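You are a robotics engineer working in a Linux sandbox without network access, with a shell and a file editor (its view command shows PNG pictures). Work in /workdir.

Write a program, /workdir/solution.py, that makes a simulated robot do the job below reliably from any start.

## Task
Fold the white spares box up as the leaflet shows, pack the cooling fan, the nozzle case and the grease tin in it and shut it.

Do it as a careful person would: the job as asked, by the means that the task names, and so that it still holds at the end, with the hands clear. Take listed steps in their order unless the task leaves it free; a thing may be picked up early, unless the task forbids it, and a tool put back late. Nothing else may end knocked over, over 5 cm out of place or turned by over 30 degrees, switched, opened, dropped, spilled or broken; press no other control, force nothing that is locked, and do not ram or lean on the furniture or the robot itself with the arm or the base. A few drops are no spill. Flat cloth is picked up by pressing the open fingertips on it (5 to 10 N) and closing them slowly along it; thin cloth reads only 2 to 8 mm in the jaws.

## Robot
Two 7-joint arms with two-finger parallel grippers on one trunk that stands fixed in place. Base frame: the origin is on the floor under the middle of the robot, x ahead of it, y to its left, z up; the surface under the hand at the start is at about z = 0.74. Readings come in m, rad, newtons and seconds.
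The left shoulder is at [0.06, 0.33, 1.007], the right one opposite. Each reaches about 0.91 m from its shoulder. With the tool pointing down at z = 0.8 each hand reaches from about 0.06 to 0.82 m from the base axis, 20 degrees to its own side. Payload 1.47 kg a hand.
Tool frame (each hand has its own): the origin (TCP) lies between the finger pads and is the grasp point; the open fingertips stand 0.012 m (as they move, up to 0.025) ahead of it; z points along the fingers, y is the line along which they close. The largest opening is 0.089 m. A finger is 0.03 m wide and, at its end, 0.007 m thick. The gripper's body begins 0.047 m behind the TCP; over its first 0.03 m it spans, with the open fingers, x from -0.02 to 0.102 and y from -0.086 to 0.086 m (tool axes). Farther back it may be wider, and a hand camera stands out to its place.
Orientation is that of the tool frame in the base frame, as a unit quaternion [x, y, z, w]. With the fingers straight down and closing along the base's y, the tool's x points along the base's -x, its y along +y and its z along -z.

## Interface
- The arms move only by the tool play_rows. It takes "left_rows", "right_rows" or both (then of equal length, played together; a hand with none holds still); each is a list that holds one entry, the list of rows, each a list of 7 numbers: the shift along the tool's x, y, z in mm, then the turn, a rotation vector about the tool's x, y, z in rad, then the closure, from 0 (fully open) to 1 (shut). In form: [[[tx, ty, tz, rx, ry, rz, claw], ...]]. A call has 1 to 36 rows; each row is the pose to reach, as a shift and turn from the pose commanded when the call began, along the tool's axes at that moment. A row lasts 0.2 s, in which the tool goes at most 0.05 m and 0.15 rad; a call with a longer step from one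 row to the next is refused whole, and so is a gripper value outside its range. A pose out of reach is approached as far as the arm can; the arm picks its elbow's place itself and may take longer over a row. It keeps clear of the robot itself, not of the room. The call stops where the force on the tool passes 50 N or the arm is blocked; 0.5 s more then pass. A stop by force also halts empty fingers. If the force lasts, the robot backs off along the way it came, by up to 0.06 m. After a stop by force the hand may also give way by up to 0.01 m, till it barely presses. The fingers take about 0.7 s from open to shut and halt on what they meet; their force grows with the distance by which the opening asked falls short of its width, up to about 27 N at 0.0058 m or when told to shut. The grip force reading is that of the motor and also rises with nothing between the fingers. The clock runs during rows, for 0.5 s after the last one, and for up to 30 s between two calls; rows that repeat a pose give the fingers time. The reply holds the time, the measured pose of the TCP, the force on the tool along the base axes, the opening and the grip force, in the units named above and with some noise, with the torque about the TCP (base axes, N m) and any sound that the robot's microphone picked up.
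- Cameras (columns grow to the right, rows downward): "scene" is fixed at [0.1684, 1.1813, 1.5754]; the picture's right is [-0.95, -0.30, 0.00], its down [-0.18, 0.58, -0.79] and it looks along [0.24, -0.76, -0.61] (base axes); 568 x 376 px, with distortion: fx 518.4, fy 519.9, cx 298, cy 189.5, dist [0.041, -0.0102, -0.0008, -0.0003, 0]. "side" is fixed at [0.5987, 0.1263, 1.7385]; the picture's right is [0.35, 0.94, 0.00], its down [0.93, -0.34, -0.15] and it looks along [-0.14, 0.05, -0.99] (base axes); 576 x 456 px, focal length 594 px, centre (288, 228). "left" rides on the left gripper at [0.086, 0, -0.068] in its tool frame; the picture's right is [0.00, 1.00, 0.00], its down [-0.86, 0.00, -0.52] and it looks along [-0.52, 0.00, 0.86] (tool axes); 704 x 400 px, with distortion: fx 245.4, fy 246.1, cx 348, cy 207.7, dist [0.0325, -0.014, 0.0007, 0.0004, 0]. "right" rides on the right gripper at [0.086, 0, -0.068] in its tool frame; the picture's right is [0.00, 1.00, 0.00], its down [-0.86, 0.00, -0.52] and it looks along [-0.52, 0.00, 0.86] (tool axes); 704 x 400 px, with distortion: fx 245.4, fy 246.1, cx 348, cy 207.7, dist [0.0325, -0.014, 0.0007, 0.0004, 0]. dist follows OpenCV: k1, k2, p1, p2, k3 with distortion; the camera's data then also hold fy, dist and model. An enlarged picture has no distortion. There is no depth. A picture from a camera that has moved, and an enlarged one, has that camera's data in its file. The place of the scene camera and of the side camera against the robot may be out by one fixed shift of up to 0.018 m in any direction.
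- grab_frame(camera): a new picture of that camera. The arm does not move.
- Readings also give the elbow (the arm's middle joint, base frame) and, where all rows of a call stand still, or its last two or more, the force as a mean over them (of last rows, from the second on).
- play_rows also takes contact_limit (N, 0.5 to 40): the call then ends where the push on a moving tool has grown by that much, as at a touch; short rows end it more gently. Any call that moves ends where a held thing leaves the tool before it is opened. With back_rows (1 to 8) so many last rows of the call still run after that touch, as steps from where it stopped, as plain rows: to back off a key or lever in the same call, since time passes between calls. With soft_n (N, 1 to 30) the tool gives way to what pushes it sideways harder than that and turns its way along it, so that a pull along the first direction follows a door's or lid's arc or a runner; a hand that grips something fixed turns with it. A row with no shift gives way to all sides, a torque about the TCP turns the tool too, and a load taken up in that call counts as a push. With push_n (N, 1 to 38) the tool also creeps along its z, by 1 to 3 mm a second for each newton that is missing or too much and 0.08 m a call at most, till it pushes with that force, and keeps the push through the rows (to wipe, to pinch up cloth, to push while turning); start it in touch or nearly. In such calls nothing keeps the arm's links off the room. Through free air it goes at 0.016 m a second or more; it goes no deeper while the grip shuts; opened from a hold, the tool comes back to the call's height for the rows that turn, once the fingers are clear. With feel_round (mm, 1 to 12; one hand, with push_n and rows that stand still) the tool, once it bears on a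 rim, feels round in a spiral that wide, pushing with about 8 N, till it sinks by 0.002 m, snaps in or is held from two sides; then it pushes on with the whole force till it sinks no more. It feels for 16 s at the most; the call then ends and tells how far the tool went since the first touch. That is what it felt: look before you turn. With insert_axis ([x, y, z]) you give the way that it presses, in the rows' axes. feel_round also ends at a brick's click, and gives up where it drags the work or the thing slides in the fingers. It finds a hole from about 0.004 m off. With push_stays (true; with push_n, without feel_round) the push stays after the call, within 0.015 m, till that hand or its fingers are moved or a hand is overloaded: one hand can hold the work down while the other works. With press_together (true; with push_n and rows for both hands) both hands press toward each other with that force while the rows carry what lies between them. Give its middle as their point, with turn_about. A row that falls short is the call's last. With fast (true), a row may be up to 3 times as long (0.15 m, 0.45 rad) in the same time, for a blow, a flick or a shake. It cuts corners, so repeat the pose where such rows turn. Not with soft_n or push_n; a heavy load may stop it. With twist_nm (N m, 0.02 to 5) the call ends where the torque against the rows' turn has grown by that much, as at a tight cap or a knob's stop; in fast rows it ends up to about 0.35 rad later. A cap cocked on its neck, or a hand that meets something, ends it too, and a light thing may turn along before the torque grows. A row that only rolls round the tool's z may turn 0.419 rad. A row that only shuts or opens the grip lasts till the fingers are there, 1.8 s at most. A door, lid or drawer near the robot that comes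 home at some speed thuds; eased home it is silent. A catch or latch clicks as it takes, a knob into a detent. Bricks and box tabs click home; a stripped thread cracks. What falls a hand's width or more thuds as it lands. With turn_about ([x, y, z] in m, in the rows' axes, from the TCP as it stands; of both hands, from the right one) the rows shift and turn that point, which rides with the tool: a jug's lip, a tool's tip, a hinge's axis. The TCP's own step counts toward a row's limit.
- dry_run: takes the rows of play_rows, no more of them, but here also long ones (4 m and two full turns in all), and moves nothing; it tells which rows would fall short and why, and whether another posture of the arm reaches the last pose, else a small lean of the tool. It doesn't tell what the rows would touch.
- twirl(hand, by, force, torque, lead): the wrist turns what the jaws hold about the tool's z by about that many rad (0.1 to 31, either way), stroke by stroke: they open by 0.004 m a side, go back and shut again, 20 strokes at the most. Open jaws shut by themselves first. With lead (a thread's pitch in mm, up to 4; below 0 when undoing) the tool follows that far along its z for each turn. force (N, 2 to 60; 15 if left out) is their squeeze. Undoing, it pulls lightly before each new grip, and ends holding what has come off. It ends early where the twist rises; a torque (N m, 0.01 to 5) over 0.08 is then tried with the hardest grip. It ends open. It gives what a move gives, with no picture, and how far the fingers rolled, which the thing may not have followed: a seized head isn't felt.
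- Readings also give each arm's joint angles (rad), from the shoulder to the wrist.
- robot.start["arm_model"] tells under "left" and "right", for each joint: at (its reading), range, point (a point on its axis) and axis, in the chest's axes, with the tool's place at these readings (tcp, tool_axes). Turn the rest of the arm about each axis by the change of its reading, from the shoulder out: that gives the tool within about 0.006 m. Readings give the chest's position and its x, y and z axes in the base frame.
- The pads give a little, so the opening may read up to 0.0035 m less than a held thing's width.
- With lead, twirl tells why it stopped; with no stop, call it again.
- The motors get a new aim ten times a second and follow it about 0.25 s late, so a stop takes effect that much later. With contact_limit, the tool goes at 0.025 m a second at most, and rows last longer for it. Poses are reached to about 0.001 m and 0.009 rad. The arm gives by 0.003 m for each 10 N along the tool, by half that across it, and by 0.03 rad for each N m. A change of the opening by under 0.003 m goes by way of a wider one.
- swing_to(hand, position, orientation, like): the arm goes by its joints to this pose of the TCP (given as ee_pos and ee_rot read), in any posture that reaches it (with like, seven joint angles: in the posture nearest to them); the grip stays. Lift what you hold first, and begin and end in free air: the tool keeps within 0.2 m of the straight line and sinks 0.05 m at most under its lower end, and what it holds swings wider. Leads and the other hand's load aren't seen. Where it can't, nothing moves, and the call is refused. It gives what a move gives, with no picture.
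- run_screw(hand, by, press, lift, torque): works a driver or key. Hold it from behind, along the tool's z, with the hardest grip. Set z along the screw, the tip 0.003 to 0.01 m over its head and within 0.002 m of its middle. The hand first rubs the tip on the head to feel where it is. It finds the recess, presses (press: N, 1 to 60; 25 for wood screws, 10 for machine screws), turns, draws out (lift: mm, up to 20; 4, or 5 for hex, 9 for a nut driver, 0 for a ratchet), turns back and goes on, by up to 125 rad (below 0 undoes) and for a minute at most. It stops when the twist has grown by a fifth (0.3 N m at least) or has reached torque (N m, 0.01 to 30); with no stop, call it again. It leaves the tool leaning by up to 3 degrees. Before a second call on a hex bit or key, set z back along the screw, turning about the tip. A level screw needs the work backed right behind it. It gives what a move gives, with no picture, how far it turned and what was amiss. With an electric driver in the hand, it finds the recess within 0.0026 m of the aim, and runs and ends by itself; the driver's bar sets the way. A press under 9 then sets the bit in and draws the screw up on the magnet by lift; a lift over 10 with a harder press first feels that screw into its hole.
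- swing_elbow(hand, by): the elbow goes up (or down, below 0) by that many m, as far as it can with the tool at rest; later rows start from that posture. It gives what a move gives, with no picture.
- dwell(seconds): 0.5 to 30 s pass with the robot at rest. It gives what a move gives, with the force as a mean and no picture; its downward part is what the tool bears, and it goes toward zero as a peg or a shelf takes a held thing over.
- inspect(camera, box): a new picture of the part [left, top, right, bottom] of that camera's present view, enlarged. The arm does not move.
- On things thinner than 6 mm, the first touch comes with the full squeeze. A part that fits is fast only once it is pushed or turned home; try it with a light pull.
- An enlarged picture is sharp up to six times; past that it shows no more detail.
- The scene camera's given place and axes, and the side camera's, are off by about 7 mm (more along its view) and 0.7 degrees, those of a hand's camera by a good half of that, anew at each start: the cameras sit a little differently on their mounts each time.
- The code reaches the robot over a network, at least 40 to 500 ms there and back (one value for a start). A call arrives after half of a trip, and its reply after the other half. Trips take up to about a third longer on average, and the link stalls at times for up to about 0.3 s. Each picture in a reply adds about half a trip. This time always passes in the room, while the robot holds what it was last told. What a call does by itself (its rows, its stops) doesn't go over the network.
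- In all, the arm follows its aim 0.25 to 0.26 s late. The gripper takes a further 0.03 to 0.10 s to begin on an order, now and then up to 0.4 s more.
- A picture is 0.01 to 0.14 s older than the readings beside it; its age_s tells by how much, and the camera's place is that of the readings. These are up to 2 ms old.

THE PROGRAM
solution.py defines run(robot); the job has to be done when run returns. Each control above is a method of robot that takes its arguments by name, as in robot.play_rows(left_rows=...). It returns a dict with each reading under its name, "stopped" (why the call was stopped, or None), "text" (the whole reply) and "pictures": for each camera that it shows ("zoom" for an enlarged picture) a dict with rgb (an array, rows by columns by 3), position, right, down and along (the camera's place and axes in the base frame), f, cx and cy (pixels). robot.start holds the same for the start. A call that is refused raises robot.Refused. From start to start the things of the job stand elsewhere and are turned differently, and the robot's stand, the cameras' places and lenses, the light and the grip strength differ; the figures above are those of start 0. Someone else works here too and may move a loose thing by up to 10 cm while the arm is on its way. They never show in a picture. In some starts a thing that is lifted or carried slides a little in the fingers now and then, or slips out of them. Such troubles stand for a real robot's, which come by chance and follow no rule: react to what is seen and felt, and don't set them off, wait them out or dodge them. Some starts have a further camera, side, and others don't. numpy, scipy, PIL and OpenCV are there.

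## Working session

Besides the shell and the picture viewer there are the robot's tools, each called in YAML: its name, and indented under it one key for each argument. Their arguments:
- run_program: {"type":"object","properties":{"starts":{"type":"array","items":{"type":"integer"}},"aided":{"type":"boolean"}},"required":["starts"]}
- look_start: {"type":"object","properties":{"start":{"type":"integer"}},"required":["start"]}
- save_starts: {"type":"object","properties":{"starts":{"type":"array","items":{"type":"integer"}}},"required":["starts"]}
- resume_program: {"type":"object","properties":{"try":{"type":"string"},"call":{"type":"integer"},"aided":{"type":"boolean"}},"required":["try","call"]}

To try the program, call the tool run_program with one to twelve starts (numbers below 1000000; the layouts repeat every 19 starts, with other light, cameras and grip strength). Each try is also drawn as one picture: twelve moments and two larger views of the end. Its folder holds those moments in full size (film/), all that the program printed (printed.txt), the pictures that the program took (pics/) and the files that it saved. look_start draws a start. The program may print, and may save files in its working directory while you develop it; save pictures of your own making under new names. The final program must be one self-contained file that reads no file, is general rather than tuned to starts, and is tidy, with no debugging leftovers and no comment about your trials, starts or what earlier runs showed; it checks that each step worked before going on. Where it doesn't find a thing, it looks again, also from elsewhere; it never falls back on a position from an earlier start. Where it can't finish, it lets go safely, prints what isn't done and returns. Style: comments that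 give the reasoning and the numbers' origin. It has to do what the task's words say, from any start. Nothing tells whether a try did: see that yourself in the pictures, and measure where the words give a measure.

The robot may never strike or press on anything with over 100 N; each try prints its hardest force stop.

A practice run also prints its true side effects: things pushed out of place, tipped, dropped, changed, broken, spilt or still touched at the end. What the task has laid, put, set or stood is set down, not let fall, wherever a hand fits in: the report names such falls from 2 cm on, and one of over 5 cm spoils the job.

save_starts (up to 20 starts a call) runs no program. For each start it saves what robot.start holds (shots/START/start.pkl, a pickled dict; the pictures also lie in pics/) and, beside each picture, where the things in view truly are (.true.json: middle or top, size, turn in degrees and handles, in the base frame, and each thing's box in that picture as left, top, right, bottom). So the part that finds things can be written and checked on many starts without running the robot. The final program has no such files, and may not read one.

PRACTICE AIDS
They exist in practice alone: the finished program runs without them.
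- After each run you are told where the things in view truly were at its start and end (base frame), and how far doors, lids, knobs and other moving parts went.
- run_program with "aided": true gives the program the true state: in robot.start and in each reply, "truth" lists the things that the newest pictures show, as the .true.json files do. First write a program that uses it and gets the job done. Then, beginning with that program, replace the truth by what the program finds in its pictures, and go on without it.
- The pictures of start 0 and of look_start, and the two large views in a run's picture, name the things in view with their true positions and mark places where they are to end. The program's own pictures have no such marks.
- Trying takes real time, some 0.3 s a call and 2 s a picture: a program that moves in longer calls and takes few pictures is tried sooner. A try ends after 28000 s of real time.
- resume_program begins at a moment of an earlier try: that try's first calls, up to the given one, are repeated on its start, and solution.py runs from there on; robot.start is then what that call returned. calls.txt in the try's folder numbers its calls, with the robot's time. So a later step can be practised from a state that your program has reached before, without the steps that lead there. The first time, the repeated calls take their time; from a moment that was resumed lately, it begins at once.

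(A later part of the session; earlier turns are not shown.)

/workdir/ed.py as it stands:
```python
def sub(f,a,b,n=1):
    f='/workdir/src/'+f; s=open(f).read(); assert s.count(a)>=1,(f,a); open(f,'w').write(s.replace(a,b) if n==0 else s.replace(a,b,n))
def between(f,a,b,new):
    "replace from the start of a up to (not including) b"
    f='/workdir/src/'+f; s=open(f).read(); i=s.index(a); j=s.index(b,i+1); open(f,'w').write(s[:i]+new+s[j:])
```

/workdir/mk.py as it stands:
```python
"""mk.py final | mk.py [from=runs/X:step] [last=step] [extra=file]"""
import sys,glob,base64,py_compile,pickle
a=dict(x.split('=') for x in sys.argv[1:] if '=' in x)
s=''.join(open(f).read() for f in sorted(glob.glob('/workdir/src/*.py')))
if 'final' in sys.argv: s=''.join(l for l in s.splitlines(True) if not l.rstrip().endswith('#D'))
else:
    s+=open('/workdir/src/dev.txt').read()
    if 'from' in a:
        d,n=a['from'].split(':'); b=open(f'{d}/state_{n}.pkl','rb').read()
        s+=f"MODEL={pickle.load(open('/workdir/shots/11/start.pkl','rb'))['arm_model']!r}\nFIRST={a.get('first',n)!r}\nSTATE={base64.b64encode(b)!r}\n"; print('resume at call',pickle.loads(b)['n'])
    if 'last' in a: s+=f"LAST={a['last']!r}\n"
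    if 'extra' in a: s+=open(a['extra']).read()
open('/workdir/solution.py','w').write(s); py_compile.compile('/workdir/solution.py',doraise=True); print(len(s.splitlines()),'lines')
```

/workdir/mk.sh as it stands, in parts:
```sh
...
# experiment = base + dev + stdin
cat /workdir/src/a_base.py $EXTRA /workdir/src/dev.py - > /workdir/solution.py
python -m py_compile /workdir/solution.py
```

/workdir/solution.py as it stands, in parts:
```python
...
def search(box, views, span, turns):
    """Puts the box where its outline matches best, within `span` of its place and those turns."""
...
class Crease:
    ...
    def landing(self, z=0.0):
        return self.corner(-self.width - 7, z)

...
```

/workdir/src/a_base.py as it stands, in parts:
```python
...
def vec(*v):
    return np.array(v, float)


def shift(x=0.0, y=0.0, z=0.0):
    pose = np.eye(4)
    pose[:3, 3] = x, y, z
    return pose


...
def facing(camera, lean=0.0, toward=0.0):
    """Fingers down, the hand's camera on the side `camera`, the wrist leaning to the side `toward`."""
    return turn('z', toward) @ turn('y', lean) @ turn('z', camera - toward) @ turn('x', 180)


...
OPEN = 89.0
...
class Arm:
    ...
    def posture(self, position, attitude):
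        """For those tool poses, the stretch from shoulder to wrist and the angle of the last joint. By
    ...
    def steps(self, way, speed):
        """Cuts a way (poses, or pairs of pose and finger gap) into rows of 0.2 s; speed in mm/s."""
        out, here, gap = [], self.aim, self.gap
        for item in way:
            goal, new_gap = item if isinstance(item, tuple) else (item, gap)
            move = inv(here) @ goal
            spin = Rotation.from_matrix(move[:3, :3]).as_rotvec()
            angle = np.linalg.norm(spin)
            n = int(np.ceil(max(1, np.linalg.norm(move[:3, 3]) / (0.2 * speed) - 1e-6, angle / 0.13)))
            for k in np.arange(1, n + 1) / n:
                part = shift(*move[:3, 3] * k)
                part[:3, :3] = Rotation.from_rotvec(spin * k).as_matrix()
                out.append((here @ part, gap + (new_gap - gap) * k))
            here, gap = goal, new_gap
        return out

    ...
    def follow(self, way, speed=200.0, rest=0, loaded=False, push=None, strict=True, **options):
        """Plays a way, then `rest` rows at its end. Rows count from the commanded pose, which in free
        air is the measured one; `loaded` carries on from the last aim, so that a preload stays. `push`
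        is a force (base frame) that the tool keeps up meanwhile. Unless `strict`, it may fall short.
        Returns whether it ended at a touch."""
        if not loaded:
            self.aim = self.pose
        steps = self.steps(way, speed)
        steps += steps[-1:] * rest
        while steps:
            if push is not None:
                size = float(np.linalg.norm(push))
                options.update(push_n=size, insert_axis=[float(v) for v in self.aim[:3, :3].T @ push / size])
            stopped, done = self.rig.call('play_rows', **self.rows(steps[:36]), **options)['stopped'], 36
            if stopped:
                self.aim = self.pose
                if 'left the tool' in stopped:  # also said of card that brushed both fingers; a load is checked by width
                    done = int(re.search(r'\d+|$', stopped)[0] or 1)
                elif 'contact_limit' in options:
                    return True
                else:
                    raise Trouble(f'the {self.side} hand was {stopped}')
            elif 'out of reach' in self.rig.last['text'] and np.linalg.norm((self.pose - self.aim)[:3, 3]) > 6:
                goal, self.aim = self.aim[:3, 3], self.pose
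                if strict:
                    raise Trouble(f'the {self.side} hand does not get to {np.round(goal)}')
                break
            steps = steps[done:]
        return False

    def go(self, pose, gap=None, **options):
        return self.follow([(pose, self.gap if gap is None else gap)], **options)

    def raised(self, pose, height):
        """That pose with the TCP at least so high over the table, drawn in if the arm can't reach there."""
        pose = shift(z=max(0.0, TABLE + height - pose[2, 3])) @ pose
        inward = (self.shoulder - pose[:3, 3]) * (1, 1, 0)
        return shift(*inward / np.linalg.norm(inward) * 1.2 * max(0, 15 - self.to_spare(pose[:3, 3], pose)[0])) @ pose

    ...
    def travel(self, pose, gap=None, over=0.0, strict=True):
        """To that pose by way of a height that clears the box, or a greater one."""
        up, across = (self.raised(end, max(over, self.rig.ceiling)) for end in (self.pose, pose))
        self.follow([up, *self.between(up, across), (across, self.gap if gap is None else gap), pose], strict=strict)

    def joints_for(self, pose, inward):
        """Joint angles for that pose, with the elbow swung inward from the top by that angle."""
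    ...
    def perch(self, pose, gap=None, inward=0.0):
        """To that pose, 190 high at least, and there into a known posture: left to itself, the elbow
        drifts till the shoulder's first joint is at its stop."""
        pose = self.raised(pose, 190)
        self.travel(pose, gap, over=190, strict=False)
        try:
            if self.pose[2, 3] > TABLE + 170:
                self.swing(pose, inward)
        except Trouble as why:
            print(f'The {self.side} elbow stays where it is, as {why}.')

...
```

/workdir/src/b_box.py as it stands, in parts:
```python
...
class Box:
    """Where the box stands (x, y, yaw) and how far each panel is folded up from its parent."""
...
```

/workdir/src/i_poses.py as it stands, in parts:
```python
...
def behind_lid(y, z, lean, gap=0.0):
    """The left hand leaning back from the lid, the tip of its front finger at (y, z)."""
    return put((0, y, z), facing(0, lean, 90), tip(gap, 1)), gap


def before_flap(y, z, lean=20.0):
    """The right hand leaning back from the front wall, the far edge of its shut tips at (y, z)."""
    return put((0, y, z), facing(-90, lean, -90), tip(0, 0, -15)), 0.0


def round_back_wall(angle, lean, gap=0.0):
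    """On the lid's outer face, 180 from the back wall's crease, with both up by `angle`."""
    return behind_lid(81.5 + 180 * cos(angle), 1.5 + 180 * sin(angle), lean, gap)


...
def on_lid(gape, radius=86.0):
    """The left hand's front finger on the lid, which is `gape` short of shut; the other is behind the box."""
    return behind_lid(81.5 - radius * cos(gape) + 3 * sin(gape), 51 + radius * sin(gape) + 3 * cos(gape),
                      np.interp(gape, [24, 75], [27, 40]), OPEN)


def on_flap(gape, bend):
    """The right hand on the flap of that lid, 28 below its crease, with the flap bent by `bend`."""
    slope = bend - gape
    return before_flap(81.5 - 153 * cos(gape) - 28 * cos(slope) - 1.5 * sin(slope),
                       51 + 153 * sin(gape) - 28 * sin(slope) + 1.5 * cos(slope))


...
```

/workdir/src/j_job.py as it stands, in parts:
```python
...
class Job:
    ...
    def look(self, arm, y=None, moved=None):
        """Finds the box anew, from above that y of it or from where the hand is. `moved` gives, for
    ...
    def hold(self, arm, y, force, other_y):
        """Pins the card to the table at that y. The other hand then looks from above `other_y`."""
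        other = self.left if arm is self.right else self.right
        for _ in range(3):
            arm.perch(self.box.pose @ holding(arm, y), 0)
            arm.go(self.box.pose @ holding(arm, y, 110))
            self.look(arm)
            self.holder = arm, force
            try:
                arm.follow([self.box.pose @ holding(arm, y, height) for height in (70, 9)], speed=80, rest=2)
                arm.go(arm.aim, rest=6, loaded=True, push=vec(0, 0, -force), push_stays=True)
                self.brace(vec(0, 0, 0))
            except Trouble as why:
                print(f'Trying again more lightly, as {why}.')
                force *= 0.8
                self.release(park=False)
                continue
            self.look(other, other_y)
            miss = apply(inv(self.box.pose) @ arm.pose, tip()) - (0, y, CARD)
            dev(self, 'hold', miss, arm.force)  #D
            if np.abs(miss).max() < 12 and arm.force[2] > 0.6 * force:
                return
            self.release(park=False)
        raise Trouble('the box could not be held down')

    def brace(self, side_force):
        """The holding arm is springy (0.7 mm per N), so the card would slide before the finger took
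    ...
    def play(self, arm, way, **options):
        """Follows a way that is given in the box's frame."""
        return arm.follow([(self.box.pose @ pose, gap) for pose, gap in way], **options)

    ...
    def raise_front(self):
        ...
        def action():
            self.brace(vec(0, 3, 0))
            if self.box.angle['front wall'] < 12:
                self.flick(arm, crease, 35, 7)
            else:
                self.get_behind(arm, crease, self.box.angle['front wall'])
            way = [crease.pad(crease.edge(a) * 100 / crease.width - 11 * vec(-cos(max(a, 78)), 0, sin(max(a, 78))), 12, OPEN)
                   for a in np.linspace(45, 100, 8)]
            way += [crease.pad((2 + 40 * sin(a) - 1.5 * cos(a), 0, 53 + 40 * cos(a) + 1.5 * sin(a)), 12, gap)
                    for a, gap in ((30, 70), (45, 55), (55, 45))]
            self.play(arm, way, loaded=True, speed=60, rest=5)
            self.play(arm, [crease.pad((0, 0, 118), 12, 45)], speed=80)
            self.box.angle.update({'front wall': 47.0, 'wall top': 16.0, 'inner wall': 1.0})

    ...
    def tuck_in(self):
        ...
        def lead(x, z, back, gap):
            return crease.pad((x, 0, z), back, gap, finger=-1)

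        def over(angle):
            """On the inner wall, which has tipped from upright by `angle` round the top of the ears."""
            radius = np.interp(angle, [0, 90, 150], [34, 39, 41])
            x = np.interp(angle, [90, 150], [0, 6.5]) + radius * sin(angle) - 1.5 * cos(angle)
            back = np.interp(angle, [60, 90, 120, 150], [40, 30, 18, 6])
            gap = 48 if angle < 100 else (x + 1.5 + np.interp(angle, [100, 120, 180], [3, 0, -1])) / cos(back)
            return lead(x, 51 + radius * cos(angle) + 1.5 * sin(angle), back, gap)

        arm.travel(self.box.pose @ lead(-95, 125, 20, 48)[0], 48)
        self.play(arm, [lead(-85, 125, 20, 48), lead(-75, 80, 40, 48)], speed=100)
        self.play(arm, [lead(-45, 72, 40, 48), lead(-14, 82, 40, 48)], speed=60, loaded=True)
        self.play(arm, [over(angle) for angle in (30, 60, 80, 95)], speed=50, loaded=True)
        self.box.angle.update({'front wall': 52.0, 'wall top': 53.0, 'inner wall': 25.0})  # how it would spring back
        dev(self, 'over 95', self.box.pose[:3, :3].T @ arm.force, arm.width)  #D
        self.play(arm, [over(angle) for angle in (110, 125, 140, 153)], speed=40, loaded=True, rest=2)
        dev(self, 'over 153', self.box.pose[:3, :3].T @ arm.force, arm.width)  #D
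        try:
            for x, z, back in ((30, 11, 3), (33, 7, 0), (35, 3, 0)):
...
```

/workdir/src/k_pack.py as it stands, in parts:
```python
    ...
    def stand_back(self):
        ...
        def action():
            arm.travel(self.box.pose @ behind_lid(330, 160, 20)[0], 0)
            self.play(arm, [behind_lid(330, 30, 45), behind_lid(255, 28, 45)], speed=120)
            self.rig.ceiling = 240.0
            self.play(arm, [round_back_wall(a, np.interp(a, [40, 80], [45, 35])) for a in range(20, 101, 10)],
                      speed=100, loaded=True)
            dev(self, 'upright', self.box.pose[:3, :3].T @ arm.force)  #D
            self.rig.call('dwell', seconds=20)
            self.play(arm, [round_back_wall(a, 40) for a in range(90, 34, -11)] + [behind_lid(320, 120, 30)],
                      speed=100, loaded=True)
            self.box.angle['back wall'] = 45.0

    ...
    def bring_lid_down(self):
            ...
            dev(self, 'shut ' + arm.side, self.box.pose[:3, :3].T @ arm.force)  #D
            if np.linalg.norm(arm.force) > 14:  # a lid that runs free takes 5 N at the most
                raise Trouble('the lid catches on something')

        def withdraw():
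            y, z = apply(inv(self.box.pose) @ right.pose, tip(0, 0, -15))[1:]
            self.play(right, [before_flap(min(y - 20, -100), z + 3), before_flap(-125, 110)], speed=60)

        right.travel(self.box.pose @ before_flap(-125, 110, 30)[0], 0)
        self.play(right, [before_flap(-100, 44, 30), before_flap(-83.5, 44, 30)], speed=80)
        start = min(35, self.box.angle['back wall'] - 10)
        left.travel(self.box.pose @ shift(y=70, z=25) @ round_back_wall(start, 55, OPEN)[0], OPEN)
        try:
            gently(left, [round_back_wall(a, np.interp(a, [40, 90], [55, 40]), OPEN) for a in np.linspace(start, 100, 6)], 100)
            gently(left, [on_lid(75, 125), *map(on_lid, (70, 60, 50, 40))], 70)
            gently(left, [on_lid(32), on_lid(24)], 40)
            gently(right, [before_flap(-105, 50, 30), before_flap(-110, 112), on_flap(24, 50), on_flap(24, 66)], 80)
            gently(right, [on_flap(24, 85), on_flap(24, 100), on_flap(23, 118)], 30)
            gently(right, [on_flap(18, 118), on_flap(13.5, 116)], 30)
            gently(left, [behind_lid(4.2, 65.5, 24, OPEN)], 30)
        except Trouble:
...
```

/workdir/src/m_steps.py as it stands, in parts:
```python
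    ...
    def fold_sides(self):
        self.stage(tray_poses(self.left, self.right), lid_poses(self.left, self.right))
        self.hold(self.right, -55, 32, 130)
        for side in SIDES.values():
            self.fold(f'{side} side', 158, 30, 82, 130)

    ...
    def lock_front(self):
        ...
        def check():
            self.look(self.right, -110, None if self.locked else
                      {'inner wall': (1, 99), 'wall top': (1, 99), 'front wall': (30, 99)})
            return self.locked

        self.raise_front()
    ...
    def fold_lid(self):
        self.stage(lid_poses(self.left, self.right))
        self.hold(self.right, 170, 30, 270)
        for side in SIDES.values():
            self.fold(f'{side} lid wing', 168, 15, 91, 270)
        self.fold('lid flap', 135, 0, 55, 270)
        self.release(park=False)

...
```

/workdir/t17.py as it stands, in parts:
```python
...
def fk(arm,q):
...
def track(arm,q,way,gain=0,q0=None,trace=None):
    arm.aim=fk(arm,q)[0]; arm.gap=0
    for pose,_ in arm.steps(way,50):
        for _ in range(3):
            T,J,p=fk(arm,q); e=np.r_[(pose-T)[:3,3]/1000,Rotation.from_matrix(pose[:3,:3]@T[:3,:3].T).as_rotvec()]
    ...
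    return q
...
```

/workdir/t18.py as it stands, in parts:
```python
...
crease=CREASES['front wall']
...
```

```bash
cd /workdir && cat > t21.py <<'E'
from t18 import *
P_=lambda w:[x[0] if isinstance(x,tuple) else x for x in w]
ways={
'shutR':('right',(-120,260),P_([before_flap(-125,110,30),before_flap(-100,44,30),before_flap(-83.5,44,30),before_flap(-105, 50, 30), before_flap(-110, 112), on_flap(24, 50), on_flap(24, 100),on_flap(13.5,116),before_flap(-125,110)])),
'shutL':('left',None,P_([shift(y=70,z=25)@round_back_wall(30,55,OPEN)[0]]+[round_back_wall(a, np.interp(a, [40, 90], [55, 40]), OPEN) for a in np.linspace(30, 100, 6)]+[on_lid(75, 125), *map(on_lid, (70, 60, 50, 40,32,24)),behind_lid(4.2,52,24,OPEN),behind_lid(25,140,24,OPEN)])),
'back':('left',(250,230),P_([behind_lid(330,160,20),behind_lid(330,30,45),behind_lid(255,28,45)]+[round_back_wall(a, np.interp(a, [40, 80], [45, 35])) for a in range(20, 101, 10)]+[round_back_wall(a, 40) for a in range(90, 34, -11)] + [behind_lid(320, 120, 30)])),
'front':('right',(-110,230),front),
}
def case(a):
    place,name,inward,own=a; side,look,way=ways[name]; arm=getattr(rig,side); B=Box(place).pose
    p=arm.raised(B@way[0],190) if own or not look else B@shift(0,*look)@facing(90*arm.sign)
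    q=arm.joints_for(p,inward); tr=[]
    track(arm,q,[arm.raised(B@way[0],190)]+[B@w for w in way],trace=tr); tr=np.array(tr)
    d=np.abs(np.diff(tr,axis=0)).max(1)
    return np.abs(tr[:,0]).max(),d.max(),np.abs(tr[:,5]).min(),np.abs(tr[:,[2,4,6]]).max(),min(abs(fk(arm,np.radians(q))[2][3][1]) for q in tr[::4])
if __name__=='__main__':
  places=[(x,y,yaw) for x in (400,450,520) for y,yaw in ((-20,0),(30,-15),(100,-12),(100,12),(180,-12))]
  with Pool() as P:
    for name in ways:
        opts=[(35,0),(0,1),(20,1),(42,1)]
        print(name,opts)
        res=P.map(case,[(pl,name,*o) for pl in places for o in opts])
        for i,pl in enumerate(places):
            print('%-16s'%(pl,),' | '.join('%3.0f %3.0f %3.0f %3.0f %3.0f'%r for r in res[i*len(opts):(i+1)*len(opts)]))
E
python t21.py
```

```text
shutR [(35, 0), (0, 1), (20, 1), (42, 1)]
(400, -20, 0)    150   4  28 140 215 |  20   5  28  88 304 | 145   4  28 137 245 | 120   3  63 120 126
(400, 30, -15)   165   8  15 142 225 |  44   9  17 115 294 | 177   7  16 148 282 | 148   4  44 129 165
(400, 100, -12)  167  21   2 143 210 |  48   9  15 121 262 | 175   8   5 136 277 | 146   4  47 119 137
(400, 100, 12)   167  12  20 128 191 |  36   4  32  92 255 | 119   3  53  98 147 | 112   2  68  99  96
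(400, 180, -12)  197  11   0 153 190 |  59   9  11 131 218 | 197  11   0 152 256 | 143   4  48 107 107
(450, -20, 0)    143   4  23 124 198 |  19   4  30  88 296 | 139  14  22 118 238 | 106   3  67 109 108
(450, 30, -15)   152  26   9 131 202 |  32   7  20 111 281 | 160   6  11 136 258 | 132   3  52 119 128
(450, 100, -12)  175   7   4 138 191 |  42   7  18 117 250 | 176   5   4 137 248 | 130   3  54 109 106
(450, 100, 12)   103   4  56  91 141 |  34   3  36  90 244 |  91   3  57  76 134 |  98   2  71  89  87
(450, 180, -12)  141  15  27 126 139 |  53   7  14 126 208 | 134   4  36 103 118 | 128   4  53  99  86
(520, -20, 0)     97   5  55  90 167 |  18   3  35  87 285 |  83   3  57  82 154 |  88   2  71  92 101
(520, 30, -15)   164   8   9 135 185 |  29   5  23 108 266 | 123   8  39 108 159 | 110   3  61 104  97
(520, 100, -12)  110   5  42 115 139 |  38   5  22 113 235 | 111   4  48  92 122 | 109   3  60  95  85
(520, 100, 12)    79   4  60  89 138 |  31   2  42  89 231 |  68   2  57  74 147 |  82   2  72  83  92
(520, 180, -12)   95   6  40 124 122 |  47   5  19 122 196 |  99   4  44 102 106 | 107   3  57  98  73
shutL [(35, 0), (0, 1), (20, 1), (42, 1)]
(400, -20, 0)    120   4  73 109  77 |  29   3  17  68 292 |  85  12  30 102 227 | 118   4  79 108  65
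(400, 30, -15)   112   4  59  95 148 |  26   2  30  61 299 |  57   2  37  71 256 | 109   3  75  97  92
(400, 100, -12)  113   7  58 104 172 |  34   2  32  63 313 |  43   2  36  73 292 | 105   4  76 103  97
(400, 100, 12)   115   5  85 119  57 |  53   3  20  71 261 | 166   9  21 159 297 | 114   4  90 118  49
(400, 180, -12)   72   6  42  81 289 |  41   2  37  64 318 |  26   2  39  74 317 |  97   4  71 105 135
(450, -20, 0)    108   4  69  99  82 |  26   3  21  61 284 | 101   8  43  83 167 | 108   3  76 100  66
(450, 30, -15)    89   3  57  74 163 |  24   2  34  57 292 |  51   2  42  65 239 |  95   3  70  86 111
(450, 100, -12)   88   3  54  78 200 |  32   2  35  59 315 |  39   2  41  68 273 |  93   3  69  91 127
(450, 100, 12)   107   5  78 112  67 |  48   2  19  66 296 | 110  12  67 115 100 | 105   4  83 111  55
(450, 180, -12)   68   3  52  74 244 |  39   3  39  60 330 |  26   3  44  69 301 |  85   3  67  91 165
(520, -20, 0)     89   2  64  84 103 |  22   2  28  59 270 |  70   2  46  77 172 |  91   2  72  89  79
(520, 30, -15)    68   2  62  72 157 |  22   2  41  51 277 |  45   2  49  60 220 |  75   2  70  77 123
(520, 100, -12)   64   2  60  68 184 |  29   2  41  53 305 |  37   2  48  60 250 |  73   2  70  74 142
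(520, 100, 12)    92   3  68  97 101 |  40   2  23  60 320 |  75   3  43  74 210 |  92   3  76  98  78
(520, 180, -12)   56   4  63  67 208 |  36   4  45  54 326 |  29   4  51  61 276 |  64   4  72  76 163
back [(35, 0), (0, 1), (20, 1), (42, 1)]
(400, -20, 0)    170   8  49 172 205 |  12   3  45  63 316 | 139   3  47 143 216 | 101  13  38 122 147
(400, 30, -15)   124   8  54 138 194 |  21   2  60  60 315 |  70   5  54  88 256 | 112   4  84 107 172
(400, 100, -12)  121   7  59 141 193 |  30   2  65  62 313 |  58   5  56  87 277 | 106   4  88 112 157
(400, 100, 12)   172   8  54 197 184 |  35   3  56  68 277 | 133   4  55 152 168 |  86  10  41 131 145
(400, 180, -12)  104  14  65 133 202 |  39   2  72  63 316 |  40   3  64  79 313 |  95   4  91 112 174
(450, -20, 0)    147   8  46 151 194 |  15   3  46  59 311 | 116  14  37 126 181 | 116   7  65 110 159
(450, 30, -15)    95  13  61 100 196 |  22   2  60  55 317 |  60   3  62  68 271 |  96   3  77  88 205
(450, 100, -12)  106   8  53 123 202 |  30   2  64  57 324 |  51   3  62  71 294 |  96   3  82  98 214
(450, 100, 12)   154   8  55 174 184 |  33   3  51  64 302 | 121   3  49 141 177 |  81  10  40 121 163
(450, 180, -12)   77   9  65 101 218 |  38   2  70  58 334 |  31   2  69  72 328 |  87   6  83  98 251
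(520, -20, 0)    135   8  37 125 192 |  18   3  47  55 308 |  72   4  56  85 244 |  89   3  70  93 178
(520, 30, -15)    68   8  69  76 202 |  22   2  62  48 320 |  38   2  69  58 274 |  66   2  80  71 211
(520, 100, -12)   65   8  69  81 215 |  29   2  65  50 335 |  32   2  70  61 297 |  63   2  80  69 235
(520, 100, 12)   125   8  47 146 191 |  32   3  49  59 320 |  92   7  38 122 258 |  98   5  71 106 181
(520, 180, -12)   53   8  71  78 237 |  35   3  71  51 352 |  20   3  74  61 319 |  51   3  83  67 261
front [(35, 0), (0, 1), (20, 1), (42, 1)]
(400, -20, 0)    159  14  17 139 210 |  25   8  17  24 295 | 156  17  17 136 244 | 133   9  37 118 165
(400, 30, -15)   170  14  16 138 219 |  35  14  14  52 281 | 171  15  16 139 239 | 147   8  31 120 180
(400, 100, -12)  171  10  23 133 200 |  42  12  18  56 250 | 170  15  23 131 260 | 141   6  40 109 137
(400, 100, 12)   131   9  34  97 160 |  36   7  24  26 243 | 125   8  37  94 147 | 120   7  49  96 105
(400, 180, -12)  136   6  31 124 149 |  50  10  22  64 205 | 136   6  34  91 133 | 133   5  45  95 101
(450, -20, 0)    151   7  23 134 192 |  22   7  20  22 285 | 147  16  24 131 241 | 118   7  45 107 130
(450, 30, -15)   159   9  21 133 195 |  31  11  17  47 271 | 158  10  22 132 253 | 132   7  40 111 138
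(450, 100, -12)  172  15  28 132 180 |  38  10  21  52 240 | 135   7  32 101 159 | 126   6  45 100 113
(450, 100, 12)   103   8  38  86 149 |  34   7  28  23 233 |  98   8  41  72 140 | 105   7  52  87  95
(450, 180, -12)  108   7  34 121 136 |  45   8  25  60 197 | 113   6  37  73 120 | 119   6  48  87  89
(520, -20, 0)     96   8  37  85 177 |  19   7  26  20 275 |  94   8  40  82 164 |  96   7  52  91 112
(520, 30, -15)   117   9  33 105 171 |  25   8  23  44 260 | 113   7  35  92 159 | 110   6  47  96 108
(520, 100, -12)   96   7  35 110 151 |  33   7  26  47 226 |  98   7  38  71 136 | 105   6  50  86  94
(520, 100, 12)    80   8  43  84 149 |  32   8  34  20 221 |  70   8  43  49 150 |  85   7  56  74  96
(520, 180, -12)   86   7  38 118 129 |  40   7  31  55 185 |  85   6  39  52 120 |  99   6  51  76  83
```

```bash
cd /workdir && cat > e1.py <<'E'
from ed import *
sub('a_base.py',"""                    done = int(re.search(r'\\d+|$', stopped)[0] or 1)
""","""                    done = int(re.search(r'\\d+|$', stopped)[0] or 1)
                    self.gap = steps[done - 1][1]
""")
sub('a_base.py',"            steps = steps[done:]\n","            steps = self.steps(steps[done:], speed)\n")
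sub('a_base.py',"angle / 0.13)))","angle / 0.13 - 1e-6)))")
sub('a_base.py','''        """To that pose, 190 high at least, and there into a known posture: left to itself, the elbow
        drifts till the shoulder's first joint is at its stop."""
        pose = self.raised(pose, 190)
''','''        """To high above that pose, and there into a known posture. Rows move the joints as little as
        they can, so the elbow drifts, and from a chance posture the shoulder soon meets its stop."""
        pose = self.raised(pose, max(190, self.rig.ceiling))
''')
sub('j_job.py',"""                arm.go(arm.aim, rest=6, loaded=True, push=vec(0, 0, -force), push_stays=True)
""","""                arm.go(arm.aim, rest=4, loaded=True, push=vec(0, 0, -10))  # the full push from afar would overshoot
                arm.go(arm.aim, rest=5, loaded=True, push=vec(0, 0, -force), push_stays=True)
""")
sub('m_steps.py',"self.hold(self.right, -55, 32, 130)","self.hold(self.right, -55, 27, 130)")
sub('m_steps.py',"self.hold(self.right, 170, 30, 270)","self.hold(self.right, 170, 25, 270)")
sub('j_job.py',"""            self.brace(vec(0, 3, 0))
""","""            arm.perch(self.box.pose @ crease.landing(), OPEN, inward=42)
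            self.brace(vec(0, 3, 0))
""")
sub('j_job.py',"""        arm.travel(self.box.pose @ lead(-95, 125, 20, 48)[0], 48)
        self.play(arm, [lead(-85, 125, 20, 48),""","""        arm.perch(self.box.pose @ lead(-95, 125, 20, 48)[0], 48)
        self.play(arm, [lead(-95, 125, 20, 48), lead(-85, 125, 20, 48),""")
sub('k_pack.py',"""            arm.travel(self.box.pose @ behind_lid(330, 160, 20)[0], 0)
""","""            arm.perch(self.box.pose @ behind_lid(330, 160, 20)[0], 0)
""")
sub('k_pack.py',"""        right.travel(self.box.pose @ before_flap(-125, 110, 30)[0], 0)
        self.play(right, [before_flap(-100, 44, 30), before_flap(-83.5, 44, 30)], speed=80)
        start = min(35, self.box.angle['back wall'] - 10)
        left.travel(self.box.pose @ shift(y=70, z=25) @ round_back_wall(start, 55, OPEN)[0], OPEN)
""","""        right.perch(self.box.pose @ before_flap(-125, 110, 30)[0], 0, inward=42)
        self.play(right, [before_flap(-125, 110, 30)])
        self.play(right, [before_flap(-100, 44, 30), before_flap(-83.5, 44, 30)], speed=80)
        start = min(35, self.box.angle['back wall'] - 10)
        behind = self.box.pose @ shift(y=70, z=25) @ round_back_wall(start, 55, OPEN)[0]
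        left.perch(behind, OPEN)
        left.go(behind)
""")
sub('m_steps.py',"""            self.look(self.right, -110, None if self.locked else
                      {'inner wall': (1, 99), 'wall top': (1, 99), 'front wall': (30, 99)})
            return self.locked
""","""            place = self.box.place
            self.look(self.right, -110, None if self.locked else
                      {'inner wall': (1, 99), 'wall top': (1, 99), 'front wall': (30, 99)})
            if not self.locked and np.abs(self.box.place - place).max() < 8:
                self.box.place = place  # it is pinned down, and a half-rolled wall misleads the fit
            return self.locked
""")
E
python e1.py && python mk.py && python -c "import ast;ast.parse(open('solution.py').read())"
```

```text
1658 lines
```

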